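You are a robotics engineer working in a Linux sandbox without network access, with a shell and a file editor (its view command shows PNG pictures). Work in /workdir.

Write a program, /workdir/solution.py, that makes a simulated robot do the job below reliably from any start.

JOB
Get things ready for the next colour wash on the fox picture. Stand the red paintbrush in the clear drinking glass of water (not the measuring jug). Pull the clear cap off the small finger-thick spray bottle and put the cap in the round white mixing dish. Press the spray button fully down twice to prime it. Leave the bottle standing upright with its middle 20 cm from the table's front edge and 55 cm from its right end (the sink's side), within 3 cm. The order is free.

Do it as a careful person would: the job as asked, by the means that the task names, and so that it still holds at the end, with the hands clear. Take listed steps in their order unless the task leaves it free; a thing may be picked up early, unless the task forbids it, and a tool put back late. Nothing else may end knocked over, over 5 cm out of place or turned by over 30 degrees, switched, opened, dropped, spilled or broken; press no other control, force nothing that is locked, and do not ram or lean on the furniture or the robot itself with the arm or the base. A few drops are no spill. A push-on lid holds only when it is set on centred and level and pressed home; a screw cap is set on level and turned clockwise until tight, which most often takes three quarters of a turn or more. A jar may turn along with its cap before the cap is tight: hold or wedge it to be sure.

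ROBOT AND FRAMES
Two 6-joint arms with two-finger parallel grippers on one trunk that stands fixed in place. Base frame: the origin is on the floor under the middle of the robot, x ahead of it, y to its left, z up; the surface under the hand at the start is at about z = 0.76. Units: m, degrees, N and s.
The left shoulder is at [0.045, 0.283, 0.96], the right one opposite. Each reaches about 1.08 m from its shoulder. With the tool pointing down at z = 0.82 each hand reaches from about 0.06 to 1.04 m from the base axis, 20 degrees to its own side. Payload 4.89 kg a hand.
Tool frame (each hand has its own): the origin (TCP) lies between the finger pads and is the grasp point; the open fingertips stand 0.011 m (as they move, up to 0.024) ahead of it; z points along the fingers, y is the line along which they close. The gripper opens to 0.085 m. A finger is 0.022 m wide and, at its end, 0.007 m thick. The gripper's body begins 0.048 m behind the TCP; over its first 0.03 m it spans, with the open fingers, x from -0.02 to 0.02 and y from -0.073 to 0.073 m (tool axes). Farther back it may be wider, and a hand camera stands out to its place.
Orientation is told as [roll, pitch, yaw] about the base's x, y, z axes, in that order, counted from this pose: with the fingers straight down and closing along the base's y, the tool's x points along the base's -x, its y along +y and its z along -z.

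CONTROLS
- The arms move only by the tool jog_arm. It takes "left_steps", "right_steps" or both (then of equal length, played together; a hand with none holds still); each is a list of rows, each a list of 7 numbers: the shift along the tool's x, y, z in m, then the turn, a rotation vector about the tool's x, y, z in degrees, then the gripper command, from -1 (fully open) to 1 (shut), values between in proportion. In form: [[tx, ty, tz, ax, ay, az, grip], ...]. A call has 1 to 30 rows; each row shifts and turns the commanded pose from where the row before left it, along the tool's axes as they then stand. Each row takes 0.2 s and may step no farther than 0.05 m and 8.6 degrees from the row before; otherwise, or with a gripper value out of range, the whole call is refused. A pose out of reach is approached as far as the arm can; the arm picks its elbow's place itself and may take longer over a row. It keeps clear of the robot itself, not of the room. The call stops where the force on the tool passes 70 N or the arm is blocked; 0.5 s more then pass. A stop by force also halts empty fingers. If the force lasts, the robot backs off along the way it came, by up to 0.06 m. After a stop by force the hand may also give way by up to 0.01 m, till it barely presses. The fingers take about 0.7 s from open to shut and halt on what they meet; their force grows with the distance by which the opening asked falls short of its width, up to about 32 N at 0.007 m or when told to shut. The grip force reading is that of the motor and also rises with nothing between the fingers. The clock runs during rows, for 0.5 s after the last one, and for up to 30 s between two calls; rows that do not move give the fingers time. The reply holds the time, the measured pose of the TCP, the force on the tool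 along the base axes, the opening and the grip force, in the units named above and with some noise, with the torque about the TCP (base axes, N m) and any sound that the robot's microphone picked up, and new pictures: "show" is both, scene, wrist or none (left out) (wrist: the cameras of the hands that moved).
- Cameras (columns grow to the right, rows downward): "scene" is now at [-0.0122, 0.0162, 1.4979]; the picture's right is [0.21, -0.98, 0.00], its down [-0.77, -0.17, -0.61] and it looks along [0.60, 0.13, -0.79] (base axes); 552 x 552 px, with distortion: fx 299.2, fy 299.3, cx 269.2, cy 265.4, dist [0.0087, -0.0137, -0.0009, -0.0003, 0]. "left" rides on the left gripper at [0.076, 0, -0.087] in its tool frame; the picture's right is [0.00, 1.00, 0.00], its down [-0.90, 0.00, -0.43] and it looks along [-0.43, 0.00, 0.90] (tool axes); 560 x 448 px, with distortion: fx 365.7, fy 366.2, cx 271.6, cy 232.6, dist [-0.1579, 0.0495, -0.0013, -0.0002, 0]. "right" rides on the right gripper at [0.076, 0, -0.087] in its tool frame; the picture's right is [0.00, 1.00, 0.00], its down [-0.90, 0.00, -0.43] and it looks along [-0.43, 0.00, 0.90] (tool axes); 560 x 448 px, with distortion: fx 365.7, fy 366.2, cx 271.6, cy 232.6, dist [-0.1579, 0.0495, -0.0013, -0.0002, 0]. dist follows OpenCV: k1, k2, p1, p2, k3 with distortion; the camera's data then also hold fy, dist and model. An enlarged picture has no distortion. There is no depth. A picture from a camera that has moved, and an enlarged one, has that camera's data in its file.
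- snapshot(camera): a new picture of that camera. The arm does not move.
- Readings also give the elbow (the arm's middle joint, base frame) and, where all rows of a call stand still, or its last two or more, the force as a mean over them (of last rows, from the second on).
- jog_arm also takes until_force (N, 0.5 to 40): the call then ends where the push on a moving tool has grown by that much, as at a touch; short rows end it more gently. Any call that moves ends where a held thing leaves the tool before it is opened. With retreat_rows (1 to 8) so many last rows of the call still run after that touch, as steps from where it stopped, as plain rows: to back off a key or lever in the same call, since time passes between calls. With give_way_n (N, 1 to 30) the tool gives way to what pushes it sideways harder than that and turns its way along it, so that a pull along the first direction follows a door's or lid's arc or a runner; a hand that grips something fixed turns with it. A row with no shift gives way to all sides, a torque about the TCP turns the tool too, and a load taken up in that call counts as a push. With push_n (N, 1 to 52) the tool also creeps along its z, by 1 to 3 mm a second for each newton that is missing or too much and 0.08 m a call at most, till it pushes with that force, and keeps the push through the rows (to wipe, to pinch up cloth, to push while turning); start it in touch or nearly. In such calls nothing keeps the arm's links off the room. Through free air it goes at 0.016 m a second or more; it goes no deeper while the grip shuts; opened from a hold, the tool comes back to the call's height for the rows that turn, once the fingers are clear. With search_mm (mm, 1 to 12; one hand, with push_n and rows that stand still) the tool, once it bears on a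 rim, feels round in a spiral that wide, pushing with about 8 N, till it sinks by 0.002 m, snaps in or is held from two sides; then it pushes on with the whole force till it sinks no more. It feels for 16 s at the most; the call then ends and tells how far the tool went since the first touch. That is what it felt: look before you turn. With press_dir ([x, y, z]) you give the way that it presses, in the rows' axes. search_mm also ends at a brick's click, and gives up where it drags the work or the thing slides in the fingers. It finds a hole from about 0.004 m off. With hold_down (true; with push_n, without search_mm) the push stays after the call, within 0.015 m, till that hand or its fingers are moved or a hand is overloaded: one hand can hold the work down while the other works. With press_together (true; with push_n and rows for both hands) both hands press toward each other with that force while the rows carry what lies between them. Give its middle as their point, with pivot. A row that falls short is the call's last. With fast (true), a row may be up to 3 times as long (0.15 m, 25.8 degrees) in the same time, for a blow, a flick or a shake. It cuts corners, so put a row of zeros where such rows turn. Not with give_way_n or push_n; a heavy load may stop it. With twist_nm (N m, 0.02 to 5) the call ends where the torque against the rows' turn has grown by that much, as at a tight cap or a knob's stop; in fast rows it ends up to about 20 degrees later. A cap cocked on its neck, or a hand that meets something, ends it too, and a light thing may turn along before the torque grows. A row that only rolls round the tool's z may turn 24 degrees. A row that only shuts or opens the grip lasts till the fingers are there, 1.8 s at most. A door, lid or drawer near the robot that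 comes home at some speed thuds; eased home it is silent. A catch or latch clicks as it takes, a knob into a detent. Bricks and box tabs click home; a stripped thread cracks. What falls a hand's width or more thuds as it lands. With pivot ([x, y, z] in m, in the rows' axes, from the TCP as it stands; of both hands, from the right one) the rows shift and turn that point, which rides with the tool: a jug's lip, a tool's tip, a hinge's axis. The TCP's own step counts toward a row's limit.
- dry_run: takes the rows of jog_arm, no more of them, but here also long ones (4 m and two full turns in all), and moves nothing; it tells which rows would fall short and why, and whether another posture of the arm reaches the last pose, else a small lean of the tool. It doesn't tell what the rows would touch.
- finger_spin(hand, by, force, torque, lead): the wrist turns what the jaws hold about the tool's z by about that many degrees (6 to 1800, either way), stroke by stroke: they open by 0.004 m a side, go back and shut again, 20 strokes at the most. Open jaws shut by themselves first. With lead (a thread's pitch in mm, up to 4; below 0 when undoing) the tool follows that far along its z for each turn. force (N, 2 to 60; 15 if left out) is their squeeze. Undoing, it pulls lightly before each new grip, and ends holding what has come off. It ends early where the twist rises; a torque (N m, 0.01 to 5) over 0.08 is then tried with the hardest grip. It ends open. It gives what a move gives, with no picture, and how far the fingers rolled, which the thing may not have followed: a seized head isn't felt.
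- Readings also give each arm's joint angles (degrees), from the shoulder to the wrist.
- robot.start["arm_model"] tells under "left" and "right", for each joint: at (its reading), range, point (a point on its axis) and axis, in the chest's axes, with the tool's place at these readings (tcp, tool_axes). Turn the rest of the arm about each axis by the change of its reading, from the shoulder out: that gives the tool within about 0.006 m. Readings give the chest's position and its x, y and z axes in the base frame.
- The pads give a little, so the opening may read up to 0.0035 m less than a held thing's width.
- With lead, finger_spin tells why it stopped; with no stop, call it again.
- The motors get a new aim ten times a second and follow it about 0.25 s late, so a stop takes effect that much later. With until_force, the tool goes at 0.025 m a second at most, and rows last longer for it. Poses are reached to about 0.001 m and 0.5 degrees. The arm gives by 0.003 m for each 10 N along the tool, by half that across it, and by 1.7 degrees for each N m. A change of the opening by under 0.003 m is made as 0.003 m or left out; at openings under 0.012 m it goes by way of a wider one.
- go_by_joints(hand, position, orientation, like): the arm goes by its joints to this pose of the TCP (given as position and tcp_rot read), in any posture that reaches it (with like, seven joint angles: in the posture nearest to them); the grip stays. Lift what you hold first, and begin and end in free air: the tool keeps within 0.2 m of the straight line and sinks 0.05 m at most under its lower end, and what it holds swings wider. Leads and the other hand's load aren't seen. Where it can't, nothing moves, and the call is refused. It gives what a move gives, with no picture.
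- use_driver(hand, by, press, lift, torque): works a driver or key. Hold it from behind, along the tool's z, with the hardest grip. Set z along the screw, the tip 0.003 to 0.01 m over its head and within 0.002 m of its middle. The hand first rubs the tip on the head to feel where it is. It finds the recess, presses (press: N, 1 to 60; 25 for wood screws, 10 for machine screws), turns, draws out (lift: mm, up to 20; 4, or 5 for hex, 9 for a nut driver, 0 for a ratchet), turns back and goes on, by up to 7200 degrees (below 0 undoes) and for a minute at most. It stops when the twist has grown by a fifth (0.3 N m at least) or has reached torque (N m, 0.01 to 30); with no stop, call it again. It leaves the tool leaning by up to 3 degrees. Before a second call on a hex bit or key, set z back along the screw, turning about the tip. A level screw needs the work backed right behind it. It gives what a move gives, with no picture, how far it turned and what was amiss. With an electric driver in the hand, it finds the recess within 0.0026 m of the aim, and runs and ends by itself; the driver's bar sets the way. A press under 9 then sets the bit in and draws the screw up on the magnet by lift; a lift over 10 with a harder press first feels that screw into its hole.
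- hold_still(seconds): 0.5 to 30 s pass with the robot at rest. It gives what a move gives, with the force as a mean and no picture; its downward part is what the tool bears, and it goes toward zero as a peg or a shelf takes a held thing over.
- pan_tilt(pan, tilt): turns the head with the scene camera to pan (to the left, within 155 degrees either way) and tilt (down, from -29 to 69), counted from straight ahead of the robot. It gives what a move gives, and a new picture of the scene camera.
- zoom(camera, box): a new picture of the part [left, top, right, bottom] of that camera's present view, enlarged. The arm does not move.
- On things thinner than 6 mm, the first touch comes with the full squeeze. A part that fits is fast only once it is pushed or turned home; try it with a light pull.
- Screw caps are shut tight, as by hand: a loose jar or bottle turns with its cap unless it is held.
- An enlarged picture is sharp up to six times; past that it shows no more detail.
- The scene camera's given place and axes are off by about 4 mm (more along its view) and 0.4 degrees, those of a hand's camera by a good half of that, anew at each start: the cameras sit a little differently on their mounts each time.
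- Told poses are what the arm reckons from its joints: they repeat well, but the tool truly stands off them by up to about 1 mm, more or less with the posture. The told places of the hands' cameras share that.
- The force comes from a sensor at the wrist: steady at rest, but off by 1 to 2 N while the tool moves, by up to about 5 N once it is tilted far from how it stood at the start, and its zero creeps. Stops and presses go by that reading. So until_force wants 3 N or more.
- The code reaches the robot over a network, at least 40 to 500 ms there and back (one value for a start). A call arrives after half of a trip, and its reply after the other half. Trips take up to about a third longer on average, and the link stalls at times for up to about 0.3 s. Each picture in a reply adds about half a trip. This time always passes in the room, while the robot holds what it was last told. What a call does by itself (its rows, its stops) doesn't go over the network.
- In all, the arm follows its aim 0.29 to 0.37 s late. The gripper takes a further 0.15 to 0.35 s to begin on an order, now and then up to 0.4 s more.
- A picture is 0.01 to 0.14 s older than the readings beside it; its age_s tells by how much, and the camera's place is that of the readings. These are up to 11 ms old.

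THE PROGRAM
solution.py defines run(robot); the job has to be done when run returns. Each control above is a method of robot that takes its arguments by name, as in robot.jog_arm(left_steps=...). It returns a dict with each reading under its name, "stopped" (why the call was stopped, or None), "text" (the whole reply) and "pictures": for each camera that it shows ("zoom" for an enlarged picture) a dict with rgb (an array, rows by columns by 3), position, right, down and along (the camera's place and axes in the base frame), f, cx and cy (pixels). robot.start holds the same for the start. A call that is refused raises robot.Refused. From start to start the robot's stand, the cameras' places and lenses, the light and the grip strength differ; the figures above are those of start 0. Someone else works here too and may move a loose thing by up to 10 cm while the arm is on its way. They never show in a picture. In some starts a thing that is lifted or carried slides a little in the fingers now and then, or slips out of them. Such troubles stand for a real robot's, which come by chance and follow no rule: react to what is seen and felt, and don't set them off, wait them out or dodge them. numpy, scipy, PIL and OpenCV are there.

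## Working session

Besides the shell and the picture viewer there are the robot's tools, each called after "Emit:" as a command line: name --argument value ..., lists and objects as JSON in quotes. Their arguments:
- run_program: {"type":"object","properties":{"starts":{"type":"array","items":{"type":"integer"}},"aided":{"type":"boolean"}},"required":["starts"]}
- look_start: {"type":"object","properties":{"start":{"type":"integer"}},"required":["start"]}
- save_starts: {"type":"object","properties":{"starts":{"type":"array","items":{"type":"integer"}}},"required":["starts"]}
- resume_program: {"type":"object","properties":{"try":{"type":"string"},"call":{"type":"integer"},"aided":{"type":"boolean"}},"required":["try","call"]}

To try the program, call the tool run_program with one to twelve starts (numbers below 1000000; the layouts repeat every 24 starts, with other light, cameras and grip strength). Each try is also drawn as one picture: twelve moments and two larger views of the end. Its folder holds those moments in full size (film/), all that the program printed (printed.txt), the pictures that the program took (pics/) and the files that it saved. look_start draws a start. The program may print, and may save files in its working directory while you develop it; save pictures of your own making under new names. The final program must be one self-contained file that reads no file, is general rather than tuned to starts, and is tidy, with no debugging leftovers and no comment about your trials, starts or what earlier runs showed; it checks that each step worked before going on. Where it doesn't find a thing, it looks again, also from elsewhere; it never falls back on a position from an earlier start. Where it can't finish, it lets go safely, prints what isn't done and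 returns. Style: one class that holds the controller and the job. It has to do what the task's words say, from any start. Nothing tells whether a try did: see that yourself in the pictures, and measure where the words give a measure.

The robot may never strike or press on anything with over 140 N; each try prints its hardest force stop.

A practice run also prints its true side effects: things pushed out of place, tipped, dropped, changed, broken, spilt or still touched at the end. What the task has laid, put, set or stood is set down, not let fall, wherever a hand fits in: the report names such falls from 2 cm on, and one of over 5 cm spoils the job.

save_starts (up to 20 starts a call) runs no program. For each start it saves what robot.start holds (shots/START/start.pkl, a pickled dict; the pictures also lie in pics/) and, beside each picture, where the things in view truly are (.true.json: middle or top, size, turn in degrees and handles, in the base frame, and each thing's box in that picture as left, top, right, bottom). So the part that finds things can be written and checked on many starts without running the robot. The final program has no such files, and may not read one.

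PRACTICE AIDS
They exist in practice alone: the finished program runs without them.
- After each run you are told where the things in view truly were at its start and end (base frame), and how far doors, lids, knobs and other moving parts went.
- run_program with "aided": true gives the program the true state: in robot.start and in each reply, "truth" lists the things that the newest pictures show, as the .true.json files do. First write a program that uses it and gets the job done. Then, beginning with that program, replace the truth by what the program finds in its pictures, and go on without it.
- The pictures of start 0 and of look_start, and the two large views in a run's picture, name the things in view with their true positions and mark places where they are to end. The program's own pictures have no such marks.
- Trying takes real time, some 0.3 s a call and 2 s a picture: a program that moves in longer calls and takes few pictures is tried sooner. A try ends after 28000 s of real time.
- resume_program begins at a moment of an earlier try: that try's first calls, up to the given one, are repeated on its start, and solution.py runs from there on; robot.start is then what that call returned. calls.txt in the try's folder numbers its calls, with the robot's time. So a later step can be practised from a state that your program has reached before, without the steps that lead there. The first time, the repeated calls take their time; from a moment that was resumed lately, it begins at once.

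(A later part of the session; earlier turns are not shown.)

View /workdir/tmp/m.png

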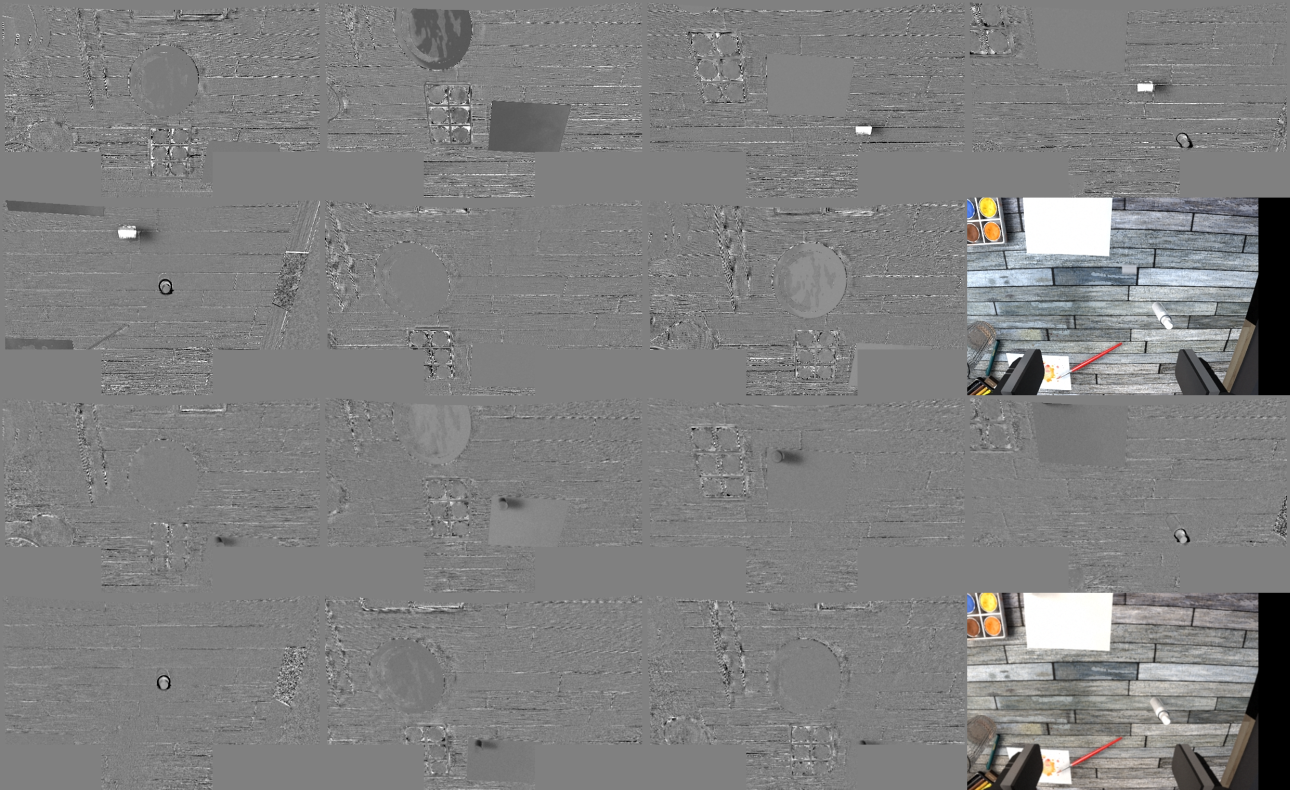

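```bash
cd /workdir && cat dev/main.py
```

```text
"""Get the table ready for the next colour wash.

The right hand stands the spray bottle at its place, pulls off the cap and primes the pump while
the left hand holds the bottle. The left hand then stands the red brush in the water glass.
Things are found by matching their outlines in the pictures; lengths are in metres, angles in
degrees, and a thing's place is the point of the table top under its middle.
"""
from types import SimpleNamespace

import cv2
import numpy as np
from scipy.spatial.transform import Rotation

AHEAD, LEFT, UP = np.eye(3)
TABLE = 0.76
FROM_FRONT, FROM_RIGHT = 0.20, 0.55
TRIES = 4

# The robot. A hand's attitude is (pitch, yaw).
SHOULDERS = {"left": np.array([0.045, 0.283, 0.96]), "right": np.array([0.045, -0.283, 0.96])}
PARKED = {"left": (0.5, 0.45, 1.15), "right": (0.45, -0.55, 1.15)}
UPRIGHT = (0, 90)
WRIST_REACH, WRIST_TO_TCP, FINGERTIP, OPEN = 0.875, 0.3, 0.024, 0.085
HOVER, CLOSE_VIEW, WIDE_VIEW = 0.14, 0.24, 0.36  # heights of the TCP over the table
GENTLE = 0.017  # the opening that holds the bottle or its cap without crushing it

# The things. An outline is made of rings (radius, height, half arc, contrast) and of a pair of
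# straight sides (radius, from, to). Contrast is 1 for brighter inside, -1 for darker, 0 for either.
# A match above `sure` counts as the thing.
BOTTLE = SimpleNamespace(
    name="spray bottle", hand="right", sure=0.5, length=0.0865, radius=0.0098,
    rings=[(0.0058, 0.0865, 180, 0), (0.0098, 0.065, 100, 0), (0.0098, 0.051, 80, 0),
           (0.0095, 0.001, 80, 0)],
    sides=[(0.0098, 0.003, 0.065)])
CAP = SimpleNamespace(
    name="cap", sure=0.15, length=0.025, radius=0.0095, seat=0.065,
    rings=[(0.0092, 0, 180, 0), (0.0092, 0.025, 180, 0)], sides=[(0.0093, 0.001, 0.024)])
GLASS = SimpleNamespace(
    name="water glass", hand="left", sure=0.5, length=0.114, radius=0.04, floor=0.012,
    rings=[(0.0395, 0.114, 180, -1), (0.036, 0.114, 180, 1), (0.0377, 0.114, 180, 0)], sides=[])
DISH = SimpleNamespace(
    name="mixing dish", hand="right", sure=0.85, length=0.016, radius=0.06, floor=0.005,
    rings=[(0.06, 0.016, 180, 1)], sides=[])
BRUSH = SimpleNamespace(
    name="red brush", hand="left", sure=0.85, length=0.184, radius=0.004, handle=0.137)


# ---------------------------------------------------------------------------------- geometry

def norm(vectors):
    return np.linalg.norm(vectors, axis=-1)


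def unit(vectors):
    return vectors / (norm(vectors)[..., None] + 1e-12)


def wrap(angle):
    return (angle + 180) % 360 - 180


def heading(angle):
    return np.array([np.cos(np.radians(angle)), np.sin(np.radians(angle)), 0])


def level_axes(arc, step):
    return [heading(angle) for angle in range(0, arc, step)]


def azimuth(vector):
    return np.degrees(np.arctan2(vector[1], vector[0]))


def at_height(point, height):
    return np.array([point[0], point[1], TABLE + height])


def tool_axes(pitch, yaw, roll=0):
    """The tool's x, y and z axes as columns."""
    return Rotation.from_euler("xyz", [roll, pitch, yaw], degrees=True).as_matrix() * [-1, 1, -1]


def patch(centre, span, step, u=AHEAD, v=LEFT):
    """A square grid of points round a centre; its columns run along u and its rows along v."""
    offsets = np.arange(-span, span + step / 2, step)
    return centre + offsets[None, :, None] * u + offsets[:, None, None] * v


def within_reach(hand, point):
    """The point, drawn towards the shoulder as far as a hand that points down needs it."""
    offset = point - SHOULDERS[hand]
    limit = np.sqrt(WRIST_REACH ** 2 - (offset[2] + WRIST_TO_TCP) ** 2)
    offset[:2] *= min(1, limit / norm(offset[:2]))
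    return SHOULDERS[hand] + offset


# ---------------------------------------------------------------------------------- pictures

def blur(image, sigma):
    if np.iscomplexobj(image):
        return blur(image.real, sigma) + 1j * blur(image.imag, sigma)
    return cv2.GaussianBlur(np.asarray(image, np.float32), (0, 0), sigma)


def make_view(picture, opening=None):
    """A picture freed of distortion; with a hand's opening, its fingers are masked out."""
    rgb, f, cx, cy = picture["rgb"], picture["f"], picture["cx"], picture["cy"]
    usable = np.ones(rgb.shape[:2], np.uint8)
    margin = 30 if "dist" in picture else 0
    pinhole = np.array([[f, 0, cx + margin], [0, f, cy + margin], [0, 0, 1]])
    if margin:
        lens = np.array([[f, 0, cx], [0, picture.get("fy", f), cy], [0, 0, 1]])
        size = (rgb.shape[1] + 2 * margin, rgb.shape[0] + 2 * margin)
        maps = cv2.initUndistortRectifyMap(lens, np.array(picture["dist"], float), None, pinhole,
                                           size, cv2.CV_32FC1)
        rgb = cv2.remap(rgb, *maps, cv2.INTER_CUBIC, borderMode=cv2.BORDER_REPLICATE)
        usable = cv2.remap(usable, *maps, cv2.INTER_NEAREST)
    usable = np.pad(usable[1:-1, 1:-1], 1) > 0
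    if opening is not None:
        row, column = np.indices(usable.shape) - margin
        usable &= ((row - cy) / f < 0.09) | (abs(column - cx) / f < opening / 0.28)
    axes = np.array([picture["right"], picture["down"], picture["along"]], float)
    view = SimpleNamespace(rgb=rgb.astype(np.float32), usable=usable, f=f, axes=axes,
                           eye=np.array(picture["position"], float), matrix=pinhole @ axes)
    return with_tone(view, np.log(view.rgb.mean(2) + 15))


def with_tone(view, tone):
    """Give the view its log brightness and, as complex numbers, the directions of its edges."""
    scale = max(0.8, 0.0005 * view.f / (view.eye[2] - TABLE))
    smooth = blur(tone, scale)
    slope = cv2.Sobel(smooth, -1, 1, 0) + 1j * cv2.Sobel(smooth, -1, 0, 1)
    slope *= view.usable * scale / 8
    power, faint = abs(slope) ** 2, 0.008 ** 2
    view.tone = tone
    view.signed_edges = slope / np.sqrt(power + faint)
    view.edges = blur(slope ** 2, scale) / (blur(power, scale) + faint)
    return view


def project(view, points):
    """Columns and rows of the points; what is out of view lands on the unusable border."""
    rays = (points - view.eye) @ view.matrix.T
    depth = np.maximum(rays[..., 2], 1e-3)
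    rows, columns = view.usable.shape
    return (np.clip(rays[..., 0] / depth, 0, columns - 1).astype(np.float32),
            np.clip(rays[..., 1] / depth, 0, rows - 1).astype(np.float32))


def pixel(view, points):
    column, row = project(view, points)
    return (row + 0.5).astype(int), (column + 0.5).astype(int)


def sees(view, points):
    return view.usable[pixel(view, points)]


def sample(view, image, grid):
    return cv2.remap(image, *project(view, grid), cv2.INTER_LINEAR)


def difference(before, after):
    """A view of what has changed between two views from the same station."""
    slide = np.eye(3) + np.outer(after.eye - before.eye, UP) / (TABLE - after.eye[2])
    warp = before.matrix @ slide @ np.linalg.inv(after.matrix)
    warp = (warp / warp[2, 2]).astype(np.float32)
    usable = (before.usable & after.usable).astype(np.uint8)
    try:
        warp = cv2.findTransformECC(after.tone, before.tone, warp.copy(), cv2.MOTION_HOMOGRAPHY,
                                    (cv2.TERM_CRITERIA_COUNT, 15, 0), usable, 3)[1]
    except cv2.error:
        pass  # the cameras' told places still align the two roughly
    tone = after.tone - cv2.warpPerspective(
        before.tone, warp, usable.shape[::-1], flags=cv2.INTER_CUBIC | cv2.WARP_INVERSE_MAP,
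        borderMode=cv2.BORDER_REPLICATE)
    change = SimpleNamespace(**vars(after))
    change.usable = cv2.erode(usable, np.ones((9, 9))) > 0
    return with_tone(change, (tone - np.median(tone[change.usable])) * change.usable)


# ---------------------------------------------------------------------------------- the table

def flatness(views, grid):
    """Near 1 where two views agree on the table's plane, near 0 elsewhere; and where both see."""
    grains = []
    for view in views:
        tone = sample(view, blur(view.tone, 0.8), grid)
        grain = blur(tone, 0.8) - blur(tone, 2.5)
        grains.append(grain / np.sqrt(blur(grain ** 2, 2) + 1e-5))
    a, b = grains
    agreement = blur(a * b, 2.5) / np.sqrt(blur(a * a, 2.5) * blur(b * b, 2.5) + 1e-3)
    return agreement, sees(views[0], grid) & sees(views[1], grid)


def colour_edge(views, start, along, across):
    """Strength and offset of the clearest straight change of colour close to a line."""
    offsets = np.arange(-0.02, 0.02, 0.001)
    grid = start + np.linspace(0.02, 0.38, 180)[:, None, None] * along + offsets[:, None] * across
    steps = 0
    for view in views:
        colour = np.log(sample(view, view.rgb, grid) + 15)
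        colour -= 0.8 * colour.mean(2, keepdims=True)
        profile = (colour * sees(view, grid).all(1)[:, None, None]).mean(0)
        steps = steps + norm(profile[3:] - profile[:-3])
    return steps.max(), (offsets[steps.argmax()] + 0.0015) * across


def table_corner(views, centre):
    """The table's front right corner and the heading of its right end, or None."""
    fits = []
    for turn in range(-10, 11, 2):
        grid = patch(centre, 0.32, 0.002, heading(turn), heading(turn + 90))
        flat, seen = flatness(views, grid)
        gain = ((flat - 0.5) * seen)[::-1, ::-1].cumsum(0).cumsum(1)[::-1, ::-1]
        i, j = np.unravel_index(gain.argmax(), gain.shape)
        top, beside, before = (flat[part][seen[part]]
                               for part in (np.s_[i:, j:], np.s_[:i, j:], np.s_[i:, :j]))
        if (min(top.size, beside.size, before.size) > 500 and top.mean() > 0.7
                and max(beside.mean(), before.mean()) < 0.35):
            fits.append((gain[i, j], grid[i, j], turn))
    if not fits:
        return None
    _, corner, rough = max(fits, key=lambda fit: fit[0])
    fits = []
    for turn in rough + np.arange(-3, 3.1, 0.2):
        end, end_offset = colour_edge(views, corner, heading(turn), heading(turn + 90))
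        front, front_offset = colour_edge(views, corner, heading(turn + 90), heading(turn))
        fits.append((end + front, corner + end_offset + front_offset, turn))
    return max(fits, key=lambda fit: fit[0])[1:]


# ---------------------------------------------------------------------------------- round things

def sighting(score, place, axis):
    return SimpleNamespace(score=score, place=place, axis=axis, standing=axis[2] > 0.5)


def outline_match(views, thing, places, axes, count):
    """For each part of the outline and each pose, how well `count` points of it lie on edges."""
    axes = np.broadcast_to(axes, places.shape)[:, None]
    lying = 1 - axes[..., 2:]
    feet = places[:, None] + lying * (thing.radius * UP - thing.length / 2 * axes)
    total = seen = 0
    for view in views:
        side = unit(np.cross(axes, view.eye - feet))
        front = np.cross(side, axes)
        parts = []
        for radius, height, arc, contrast in thing.rings:
            angle = np.radians(arc * (2 * np.arange(count) + 1 - count) / count)[:, None]
            cos, sin = np.cos(angle), np.sin(angle)
            parts.append((feet + height * axes + radius * (cos * front + sin * side),
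                          cos * side - sin * front, contrast))
        for radius, low, high in thing.sides:
            line = feet + np.linspace(low, high, count)[:, None] * axes
            parts += [(line + radius * side, axes, 0), (line - radius * side, axes, 0)]
        votes, shares = [], []
        for points, tangents, contrast in parts:
            normal = np.cross(points - view.eye, tangents) @ (view.axes[0] - 1j * view.axes[1])
            normal /= abs(normal) + 1e-12
            at = pixel(view, points)
            if contrast:
                vote = -contrast * view.signed_edges[at] * normal
            else:
                vote = view.edges[at] * normal ** 2
            votes.append((vote.real * view.usable[at]).mean(1))
            shares.append(view.usable[at].mean(1))
        total, seen = total + np.array(votes), seen + np.array(shares)
    return total / np.maximum(seen, 0.8 * min(len(views), 2))


def find_round(views, thing, places, axes=(UP,), count=1):
    """The best sightings of a round thing at any of these places, with any of these axes."""
    def score(places, axes):
        parts = outline_match(views, thing, places, axes, 20)
        return np.exp(np.log(np.maximum(parts, 0.05)).mean(0))

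    places, axes = places.reshape(-1, 3), np.array(axes)
    places = places[np.any([sees(view, places + thing.length / 2 * UP) for view in views], 0)]
    if not len(places):
        return []
    few = 24 // (len(thing.rings) + 2 * len(thing.sides))
    rough = np.concatenate([outline_match(views, thing, chunk, axis, few).mean(0) for axis in axes
                            for chunk in np.array_split(places, 1 + len(places) // 3000)])
    best = np.argsort(-rough)[:3000]
    places, axes = places[best % len(places)], axes[best // len(places)]
    scores, found = score(places, axes), []
    while len(found) < count + 3 and scores.max() > 0:
        k = scores.argmax()
        near = patch(places[k], 0.002, 0.0005).reshape(-1, 3)
        fine = score(near, axes[k])
        found.append(sighting(fine.max(), near[fine.argmax()], axes[k]))
        scores[norm(places - places[k]) < 0.02] = 0
    return sorted(found, key=lambda seen: -seen.score)[:count]


def shaded(changes, centre, span):
    """The places round a centre where something of about the cap's size has come or gone."""
    grid = patch(centre, span, 0.0015)
    seen = [sees(view, grid) * 1.0 for view in changes]
    shade = sum(sample(view, blur(abs(blur(view.tone, 3)), 5), grid) * weight
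                for view, weight in zip(changes, seen)) / np.maximum(sum(seen), 1.5)
    return grid[cv2.dilate(shade, np.ones((17, 17))) > 0.04]


def open_end_down(bare, view, middle):
    """Whether the table's grain shows better through the held cap's lower end than its upper."""
    centre = view.eye + (middle - view.eye) * (TABLE - view.eye[2]) / (middle[2] - view.eye[2])
    grid = patch(centre, 0.04, 0.0004)
    behind, through = (sample(v, blur(v.rgb.mean(2), 1), grid) for v in (bare, view))
    behind, through = (blur(image, 1) - blur(image, 5) for image in (behind, through))
    rays, ends = grid - view.eye, []
    for end in (middle - CAP.length / 2 * UP, middle + CAP.length / 2 * UP):
        crossings = view.eye + rays * (end[2] - view.eye[2]) / rays[..., 2:]
        ends.append(norm(crossings - end) < 0.0055)
    both = ends[0] | ends[1]
    shifted = (np.roll(behind, (i, j), (0, 1)) for i in range(-4, 5) for j in range(-4, 5))
    behind = max(shifted, key=lambda image: (image * through)[both].sum() / norm(image[both]))
    lower, upper = ((behind * through)[end].sum() / (behind ** 2)[end].sum() for end in ends)
    return lower > upper


# ---------------------------------------------------------------------------------- the brush

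def redness(view):
    rgb = view.rgb * np.median(view.rgb) / np.median(view.rgb[view.usable], 0)
    return np.clip((rgb[..., 0] - rgb[..., 1:].max(2)) / (rgb[..., 0] + 10) / 0.6, 0, 1)
< truncated lines 329-689 >
... in zip(heights, (-45, 45)))
        self.move("right", before + 0.05 * UP, (-45, 90))
        self.move("right", before, step=0.01)
        if not self.grasp("right", thing):
            raise RuntimeError(f"the {thing.name} was missed")
        self.move("right", before + (thing.length / 2 + 0.01) * UP, step=0.01)
        self.move("right", after + 0.02 * UP, (45, 90))
        self.lower("right", after)
        self.release("right")
        self.places[thing.name] = spot

    def changes(self, earlier):
        """What has changed since these views, apart from the top of the bottle."""
        self.jaws("right", OPEN)
        changes = [difference(view, self.look(*view.station)) for view in earlier]
        top = self.places[BOTTLE.name] + (CAP.seat + CAP.length / 2) * UP
        for view in changes:
            row, column = np.indices(view.usable.shape)
            u, v = project(view, top)
            view.usable &= np.hypot(column - u, row - v) > 0.03 * view.f / norm(top - view.eye)
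        return changes

    def recover_cap(self):
        """Find the fallen cap, turn it until its open end is down, and end holding it."""
        self.clear_hands()
        changes = self.changes(self.path_views + self.dish_views)
        found = find_round(changes, CAP, shaded(changes, self.places[CAP.name], 0.35),
                           [UP] + level_axes(180, 10), 3)
        found = [seen for seen in found if seen.score > CAP.sure]
        if not found:
            raise RuntimeError("the cap is nowhere to be seen")
        spot, views = self.free_spot(found[0].place)
        self.path_views = self.path_views[:5] + views
        self.jaws("right", 2 * CAP.radius)
        bare = self.peek(spot)
        if not any(self.fetch(CAP, seen, spot) for seen in found):
            raise RuntimeError("the cap could not be picked up")
        self.places[CAP.name] = spot
        for _ in range(6):
            standing = self.pick("right", CAP, spot, 0)  # along a lying cap the jaws stay wider
            if not self.grips("right"):
                break
            self.release("right", 0.04)
            if standing and self.pick("right", CAP, spot, 90):
                grasped = self.position("right")
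                view = self.peek(spot)
                middle = at_height(spot, CAP.length / 2) + self.position("right") - grasped
                if open_end_down(bare, view, middle):
                    return
                self.lower("right", grasped)
                self.release("right", 0.04)
            self.quarter_turn(CAP, spot, standing)
        raise RuntimeError("the cap could not be stood upright")

    def peek(self, spot):
        """An enlarged view of the gap between the right hand's fingers, just over the spot."""
        self.travel("right", at_height(spot, HOVER / 2), UPRIGHT)
        picture = self.call("snapshot", camera="right")["pictures"]["right"]
        return self.enlarge("right", picture["cx"], picture["cy"] + 0.2 * picture["f"],
                            0.25 * picture["f"])

    # ------------------------------------------------------------------------------ the bottle

    def bottle_placed(self):
        if self.goal is None:
            self.find_goal()
            self.scan()
        self.bottle = self.locate(BOTTLE)
        return self.bottle.standing and norm(self.bottle.place - self.goal) < 0.012

    def bottle_attitude(self, place, glass):
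        """An attitude in which the right hand reaches the bottle and keeps clear of the glass."""
        for pitch in (0, -20):
            for yaw in (90, 60, 120, 30, 150, 0, -30):
                axes = tool_axes(pitch, yaw)
                wrist = at_height(place, HOVER) - WRIST_TO_TCP * axes[:, 2]
                knuckles = place + np.linspace(-0.04, 0.04, 5)[:, None] * axes[:, 1]
                clear = glass is None or norm(knuckles - glass).min() > GLASS.radius + 0.025
                if clear and norm(wrist - SHOULDERS["right"]) < WRIST_REACH:
                    return pitch, yaw
        raise RuntimeError("the hand has no room to take the bottle")

    def move_bottle(self):
        place = self.bottle.place
        if not self.bottle.standing:
            spot, _ = self.free_spot(place)
            if not self.fetch(BOTTLE, self.bottle, spot):
                raise RuntimeError("the bottle could not be picked up")
            self.quarter_turn(BOTTLE, spot, False)
            return
        glass = next((seen.place for seen in search(self.bottle.views, GLASS, place, 0.16)
                      if seen.score > GLASS.sure), None)
        pitch, yaw = self.bottle_attitude(place, glass)
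        view = self.look("right", at_height(place, HOVER), (pitch, yaw))
        place = self.confirm(view, BOTTLE, place, 0.008).place
        self.jaws("right", 0.05)
        grip = at_height(place, 0.048) - 0.012 * tool_axes(pitch, yaw)[:, 2]
        self.move("right", at_height(grip, HOVER))
        if self.feel("right", grip, force=4) or not self.grasp("right", BOTTLE):
            raise RuntimeError("the bottle was missed")
        way = np.linspace(place, self.goal, 30)
        blocked = glass is not None and norm(way - glass).min() < min(
            0.11, norm(place - glass) - 0.01)
        target = at_height(self.goal, 0.048) - 0.012 * tool_axes(pitch, 90)[:, 2]
        self.carry("right", target, (pitch, 90), GLASS.length + 0.01 if blocked else 0.025)
        self.places[BOTTLE.name] = self.goal
        self.release("right")

    def hold_bottle(self):
        """Hold the bottle low with the left hand; the right hand ends over it."""
        if not self.achieve(self.bottle_placed, self.move_bottle):
            raise RuntimeError("the bottle does not stand at its place")
        view = self.look("right", at_height(self.bottle.place, HOVER))
        place = self.confirm(view, BOTTLE, self.bottle.place, 0.008).place
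        if norm(place - self.goal) < 0.006:
            place = self.goal  # the fingers set it down more exactly than the camera sees it
        attitude = (-45, -90)
        forward = tool_axes(*attitude)[:, 2]
        grip = at_height(place, 0.029) - 0.008 * forward
        self.jaws("right", 0.05)
        self.jaws("left", 0.06)
        self.move("left", grip - 0.2 * forward, attitude)
        self.move("left", grip, step=0.02)
        self.jaws("left", 0)
        if abs(self.width("left") - 2 * BOTTLE.radius) > 0.003:
            raise RuntimeError("the left hand missed the bottle")
        self.places[BOTTLE.name] = place

    # ------------------------------------------------------------------------------ the cap

    def pull_cap(self):
        dish = self.locate(DISH)
        self.dish_views = dish.views
        self.path_views = [self.look_down("right", place, CLOSE_VIEW + 0.02)[0]
                           for place in np.linspace(dish.place, self.goal, 5)]
        self.hold_bottle()
        bottle = self.places[BOTTLE.name]
        grip = at_height(bottle, CAP.seat + FINGERTIP + 0.003)
        self.move("right", at_height(bottle, HOVER))
        if self.feel("right", grip, force=4) or not self.grasp("right", CAP):
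            raise RuntimeError("the cap was missed")
        if self.pulls:
            self.jaws("right", 0)
        self.pulls += 1
        self.held["right"] = None
        reply = self.jog("right", grip + 0.036 * UP, step=0.002, pressing=True)
        if not self.grips("left"):
            self.held["right"] = BOTTLE if self.grips("right") else None
            raise RuntimeError("the bottle came up with its cap")
        self.cap_on = not (self.grips("right") or "pop" in str(reply.get("heard")))
        self.places[CAP.name] = bottle
        if not self.grips("right") or reply["stopped"]:
            raise RuntimeError("the fingers slid off the cap")
        aside = bottle + 0.07 * unit(dish.place - bottle)
        self.held["right"] = CAP
        self.rest["right"] = (at_height(aside, FINGERTIP + 0.003), self.aim["right"][1])
        self.move("right", at_height(aside, self.position("right")[2] - TABLE), step=0.02)

    def move_cap(self):
        self.cap_set_down = False
        if self.cap_on:
            self.pull_cap()
        else:
            self.recover_cap()
        height = self.rest["right"][0][2] - TABLE
        self.move("right", at_height(self.position("right"), height + 0.033), step=0.02)
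        for _ in range(TRIES):
            dish = self.places[DISH.name]
            station = at_height(dish + 0.025 * LEFT, height + 0.033)
            self.move("right", station, UPRIGHT, step=0.02)
            found = search([self.look("right", station)], DISH, dish, 0.005)
            if found and found[0].score > 0.65 * DISH.sure:
                break
            self.dish_views = self.locate(DISH).views
        else:
            raise RuntimeError("the dish keeps moving")
        self.carry("right", at_height(dish, height + DISH.floor), UPRIGHT, 0.02)
        self.places[CAP.name], self.cap_set_down = dish, True
        self.release("right")

    def cap_in_dish(self):
        if not self.cap_set_down:
            return False
        changes = self.changes(self.dish_views)
        places = shaded(changes, at_height(self.places[CAP.name], DISH.floor), 0.03)
        if not len(places):
            return False
        upright, lying = (find_round(changes, CAP, places, axes)[0].score
                          for axes in ([UP], level_axes(180, 10)))
        return lying < max(0.25, upright + 0.05)

    # ------------------------------------------------------------------------------ the pump

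    def primed(self):
        return self.presses >= 2

    def prime(self):
        if self.cap_on:
            raise RuntimeError("the cap still covers the button")
        if not self.grips("left"):
            self.hold_bottle()
        bottle, touch = self.places[BOTTLE.name], BOTTLE.length + FINGERTIP
        self.travel("right", at_height(bottle, HOVER), UPRIGHT)
        self.jaws("right", 0)
        self.move("right", at_height(bottle, touch + 0.008), step=0.02)
        while not self.primed():
            down = self.press(bottle, touch)
            self.presses += down
            self.move("right", at_height(bottle, touch + 0.008), step=0.005)
            if not down:
                raise RuntimeError("the button did not go fully down")
        self.travel("right", at_height(bottle, CLOSE_VIEW), UPRIGHT)
        self.release("left", 0.12)

    def press(self, bottle, touch):
        """One stroke on the button. Returns whether it clicked or came to a hard stop."""
        sunk = []
        for overtravel in (0.022, 0.028):  # the arm gives, so this sets the force
            reply = self.jog("right", at_height(bottle, touch - overtravel), step=0.002,
                             pressing=True)
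            if "click" in str(reply.get("heard")):
                return True
            sunk.append(TABLE + touch - self.measured("right")[0][2])
        return 0.004 < sunk[1] < 0.009 and sunk[1] - sunk[0] < 0.0005

    # ------------------------------------------------------------------------------ the brush

    def brush_in_glass(self):
        self.glass = self.locate(GLASS)
        return handle_on_rim(self.glass.views, self.glass.place)

    def pick_brush(self):
        """Take the brush a little behind its middle, its bristles along the tool's -x."""
        seen = self.locate(BRUSH)
        grip = seen.place - 0.018 * seen.axis
        attitude = (0, self.reachable_yaw("left", grip, azimuth(seen.axis)))
        view = self.look("left", at_height(grip, HOVER), attitude)
        seen = self.confirm(view, BRUSH, seen.place, 0.015, 0.9)
        if not self.pick("left", BRUSH, seen.place - 0.018 * seen.axis, azimuth(seen.axis)):
            raise RuntimeError("the brush was missed")

    def move_brush(self):
        self.pick_brush()
        glass, (pitch, yaw) = self.glass.place, (72, 105)
        tip = np.array([-0.132, 0, 0.02])  # in the tool's axes
        over = np.array([0, 0.008, GLASS.length + 0.03])

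        def station():
            return glass + over - tool_axes(pitch, yaw) @ tip

        here = self.position("left")
        self.move("left", here + 0.05 * UP, step=0.01)
        self.move("left", at_height(np.minimum(here, glass - 0.2 * AHEAD), 0.28), (pitch, yaw))
        for _ in range(TRIES):
            self.move("left", station(), (pitch, yaw))
            position, axes = self.position("left"), tool_axes(pitch, yaw)
            view = self.scene_view(glass + GLASS.length * UP)
            seen = self.confirm(view, GLASS, glass, 0.125, 0.9)
            if norm(seen.place - glass) > 0.02:
                glass = self.places[GLASS.name] = seen.place
                continue
            for handle in find_handle(view, position, 0.08, -axes[:, 0], axes[:, 2],
                                      position + 0.012 * axes[:, 2]):
                end = handle.place + (BRUSH.length - BRUSH.handle / 2) * handle.axis
                end = axes.T @ (end - position - (seen.place - glass)[1] * LEFT)
                if handle.score > 0.7 and norm(end - tip) > 0.012:
                    slid = np.degrees(np.arcsin(handle.axis @ axes[:, 2]))
                    tip, pitch = end * [1, 0, 1], np.clip(72 - slid, 30, 85)
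                    self.move("left", station(), (pitch, yaw))
            break
        else:
            raise RuntimeError("the glass keeps moving")
        self.lower("left", station() - (over[2] - GLASS.floor) * UP)
        self.places[BRUSH.name] = glass
        self.release("left")

    # ------------------------------------------------------------------------------ the job

    def achieve(self, done, act):
        """Act until the check holds, starting afresh with empty hands after any trouble."""
        for tries_left in range(TRIES, -1, -1):
            try:
                if done():
                    return True
                if tries_left:
                    act()
            except (RuntimeError, self.robot.Refused) as trouble:
                print(f"Trouble: {trouble}.")
                self.clear_hands()
        return False

    def run(self):
        results = {}
        for task, done, act in (
                ("standing the bottle at its place", self.bottle_placed, self.move_bottle),
                ("putting the cap in the dish", self.cap_in_dish, self.move_cap),
                ("priming the pump", self.primed, self.prime),
                ("standing the brush in the glass", self.brush_in_glass, self.move_brush),
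                ("standing the bottle at its place", self.bottle_placed, self.move_bottle)):
            results[task] = self.achieve(done, act)
        self.clear_hands()
        undone = [task for task, worked in results.items() if not worked]
        print("Not done: " + "; ".join(undone) + "." if undone else "The job is done.")


def run(robot):
    WashSetup(robot).run()
```

```bash
cd /workdir && cat dev/wrap.py dev/fault.py tmp/sc.py dev/summ.py dev/data.py tmp/t15.py; ls runs | tail -30
```

```text
# ======================= development harness =======================
import pickle, time, builtins
LOG=open('log.txt','w'); META=[]; TRUTH={}
def log(*a): builtins.print(*a,file=LOG,flush=True)
def print(*a): builtins.print(*a); log('PRINT',*a)
class Proxy:
    def __init__(s,robot): s.r=robot; s.start=robot.start; s.Refused=robot.Refused; s.n=0; s.job=None; s.hook=None; s.note(robot.start)
    def note(s,r):
        for t in r.get('truth') or []: TRUTH[t['name']]=t
    def __getattr__(s,name):
        def f(**kw):
            import sys
            stack=[]; fr=sys._getframe(2)
            while fr and fr.f_code.co_name!='run': stack.append(fr.f_code.co_name); fr=fr.f_back
            where='<'.join(x for x in stack if x not in('jog','achieve','<genexpr>'))
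            if s.hook: s.hook(s,name,kw,where)
            r=getattr(s.r,name)(**kw); s.n+=1; s.note(r)
            if name=='jog_arm':
                h='left' if 'left_steps' in kw else 'right'
                log(s.n,'t%.0f'%r['t'],h[0],len(kw[h+'_steps']),r[h+'_position'],r[h+'_tcp_rot'],'F',r[h+'_force'],'w',r[h+'_width'],r.get('heard') or '',(r['stopped'] or '')[:50],where)
            for c,p in (r.get('pictures') or {}).items():
                fn='d%03d.jpg'%len(META); fn=fn[:-3]+'png'; cv2.imwrite(fn,p['rgb'][...,::-1])
                rd={**s.job.readings,**r}
                META.append(dict(tag=where,cam=kw.get('camera','scene'),zoom=c=='zoom',file=fn,pic={k:v for k,v in p.items() if k!='rgb'},truth=dict(TRUTH),width={h:rd[h+'_width'] for h in('left','right')},poses={h:(rd[h+'_position'],rd[h+'_tcp_rot']) for h in('left','right')}))
                pickle.dump(META,open('meta.pkl','wb')); log(s.n,'PIC',len(META)-1,c,where)
            return r
        return f
def spy(name):
    f=globals()[name]
    def g(*a,**k):
        t=time.process_time(); r=f(*a,**k)
        thing=next((x.name for x in a if hasattr(x,'sure')),'')
        log('   SEE',name,thing,[(round(float(x.score),2),x.place.round(4).tolist(),x.axis.round(2).tolist()) for x in r] if isinstance(r,list) else r,'%.1fs'%(time.process_time()-t))
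        return r
    globals()[name]=g
for _n in('find_round','find_handle','handle_on_rim','open_end_down','table_corner'): spy(_n)
HOOK=None
def run(robot):
    p=Proxy(robot); p.job=WashSetup(p); p.hook=HOOK; p.job.run()

RNG=None; DONE=set()
def slip(s,name,kw,where,match,lo,hi,key,minrows=8,wide=0.03):
    """open the fingers part way through a carry"""
    if name!='jog_arm' or key in DONE or not match(where): return
    h='left' if 'left_steps' in kw else 'right'; rows=kw[h+'_steps']
    if len(rows)<minrows or not s.job.held[h]: return
    DONE.add(key); k=max(1,int(RNG.uniform(lo,hi)*len(rows))); g=rows[0][6]; print('FAULT',key,k,len(rows))
    kw[h+'_steps']=[r[:6]+[g if i<k else 1-2*wide/0.085] for i,r in enumerate(rows)][:k+4]
    r=s.r.jog_arm(**kw); s.job.readings.update(r)
    kw[h+'_steps']=[[0,0,0,0,0,0,g]]
def HOOK(s,name,kw,where):
    global RNG
    if RNG is None: RNG=np.random.default_rng(int(abs(s.start['left_position'][0])*1e4)+SEED)
    SCENARIO(s,name,kw,where)
SEED=1
def SCENARIO(s,name,kw,where):
    slip(s,name,kw,where,lambda w:w=='move<move_cap',0.05,0.8,'cap',minrows=12)
_stop=WashSetup.prime
def prime(self): self.presses=2
WashSetup.prime=prime; WashSetup.brush_in_glass=lambda self:True
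import sys,glob,re,pickle,numpy as np
for r in sorted(glob.glob('/workdir/runs/'+sys.argv[1]+'_*'),key=lambda r:int(r.split('start')[-1])):
    L=open(r+'/log.txt').read().split('\n'); T=pickle.load(open(r+'/meta.pkl','rb'))[-1]['truth']
    def sc(name,lo): return ' '.join(m[1] for l in L if (m:=re.search('SEE '+name+r' +\[\(([\d.]+)',l)) and float(m[1])>lo)
    t=lambda n:'%s t%s'%(T[n]['centre'],T[n]['tilt']) if n in T else '?'
    print(r.split('start')[-1],'cap',t('spray bottle cap'),'bottle',t('small spray bottle'),'brush',t('red paintbrush'),'clicks',sum('click' in l for l in L))
    if len(sys.argv)>2: print('    B',sc('find_round spray bottle',0.42),'| G',sc('find_round water glass',0.5),'| D',sc('find_round mixing dish',0.75),'| C',sc('find_round cap',0),'| H',sc('find_handle',0.7))
    for l in L:
        if l.startswith('PRINT') and 'job is done' not in l: print('    ',l[6:150])
import pickle,glob,cv2,numpy as np,sys
sys.path.insert(0,'/workdir/dev')
from mont import mont
def load(run,tags=None):
    out=[]
    for m in pickle.load(open(run+'/meta.pkl','rb')):
        if tags and m['tag'] not in tags: continue
        m=dict(m); m['pic']=dict(m['pic'],rgb=cv2.imread(run+'/'+m['file'])[...,::-1].copy()); m['run']=run; out.append(m)
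    return out
def runs(*pats): return sorted(r for p in pats for r in glob.glob('/workdir/runs/'+p) if glob.glob(r+'/meta.pkl'))
def proj(p,P):
    d=np.array(P)-p['position']; z=d@p['along']; x=d@p['right']/z; y=d@p['down']/z
    if 'dist' in p:
        r2=x*x+y*y; k=1+p['dist'][0]*r2+p['dist'][1]*r2*r2; x,y=x*k,y*k
    return p['cx']+p['f']*x,p['cy']+p['f']*y
def crop(m,P,half,size=160):
    p=m['pic']; u,v=proj(p,P); h=half*p['f']/((np.array(P)-p['position'])@p['along'])
    s=size/2/h
    return cv2.warpAffine(p['rgb'][...,::-1],np.array([[s,0,size/2-s*u],[0,s,size/2-s*v]]),(size,size),flags=cv2.INTER_CUBIC)
import sys,time; sys.path.insert(0,'dev')
from data import load,runs,mont
from main import *
V=lambda m:make_view(m['pic'],None if m['cam']=='scene' or m['zoom'] else m['width'][m['cam']])
ims=[]
for r in runs(sys.argv[1]):
    ms=load(r); D=[m for m in ms if 'locate<pull_cap' in m['tag']][-2:]; P=[m for m in ms if m['tag']=='look<look_down<pull_cap<move_cap']
    B=[m for m in ms if 'changes<recover_cap' in m['tag']][:7]
    print(r,len(P),len(B),B[-1]['truth']['spray bottle cap'])
    for a,b in zip(P+D,B):
        v=difference(V(a),V(b)); ims.append((128+400*v.tone).clip(0,255).astype(np.uint8)[:380])
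    ims.append(B[3]['pic']['rgb'][:380,:,::-1])
mont(ims,4,'tmp/m.png',0.52)
012_start13
012_start18
012_start19
013_start11
013_start13
013_start15
013_start18
013_start20
014_start13
015_start11
015_start13
015_start15
015_start18
015_start19
016_start0
017_start2
018_start17
018_start20
018_start24
018_start25
018_start26
018_start27
018_start28
018_start29
018_start30
018_start31
019_start20
019_start25
019_start26
019_start28
```

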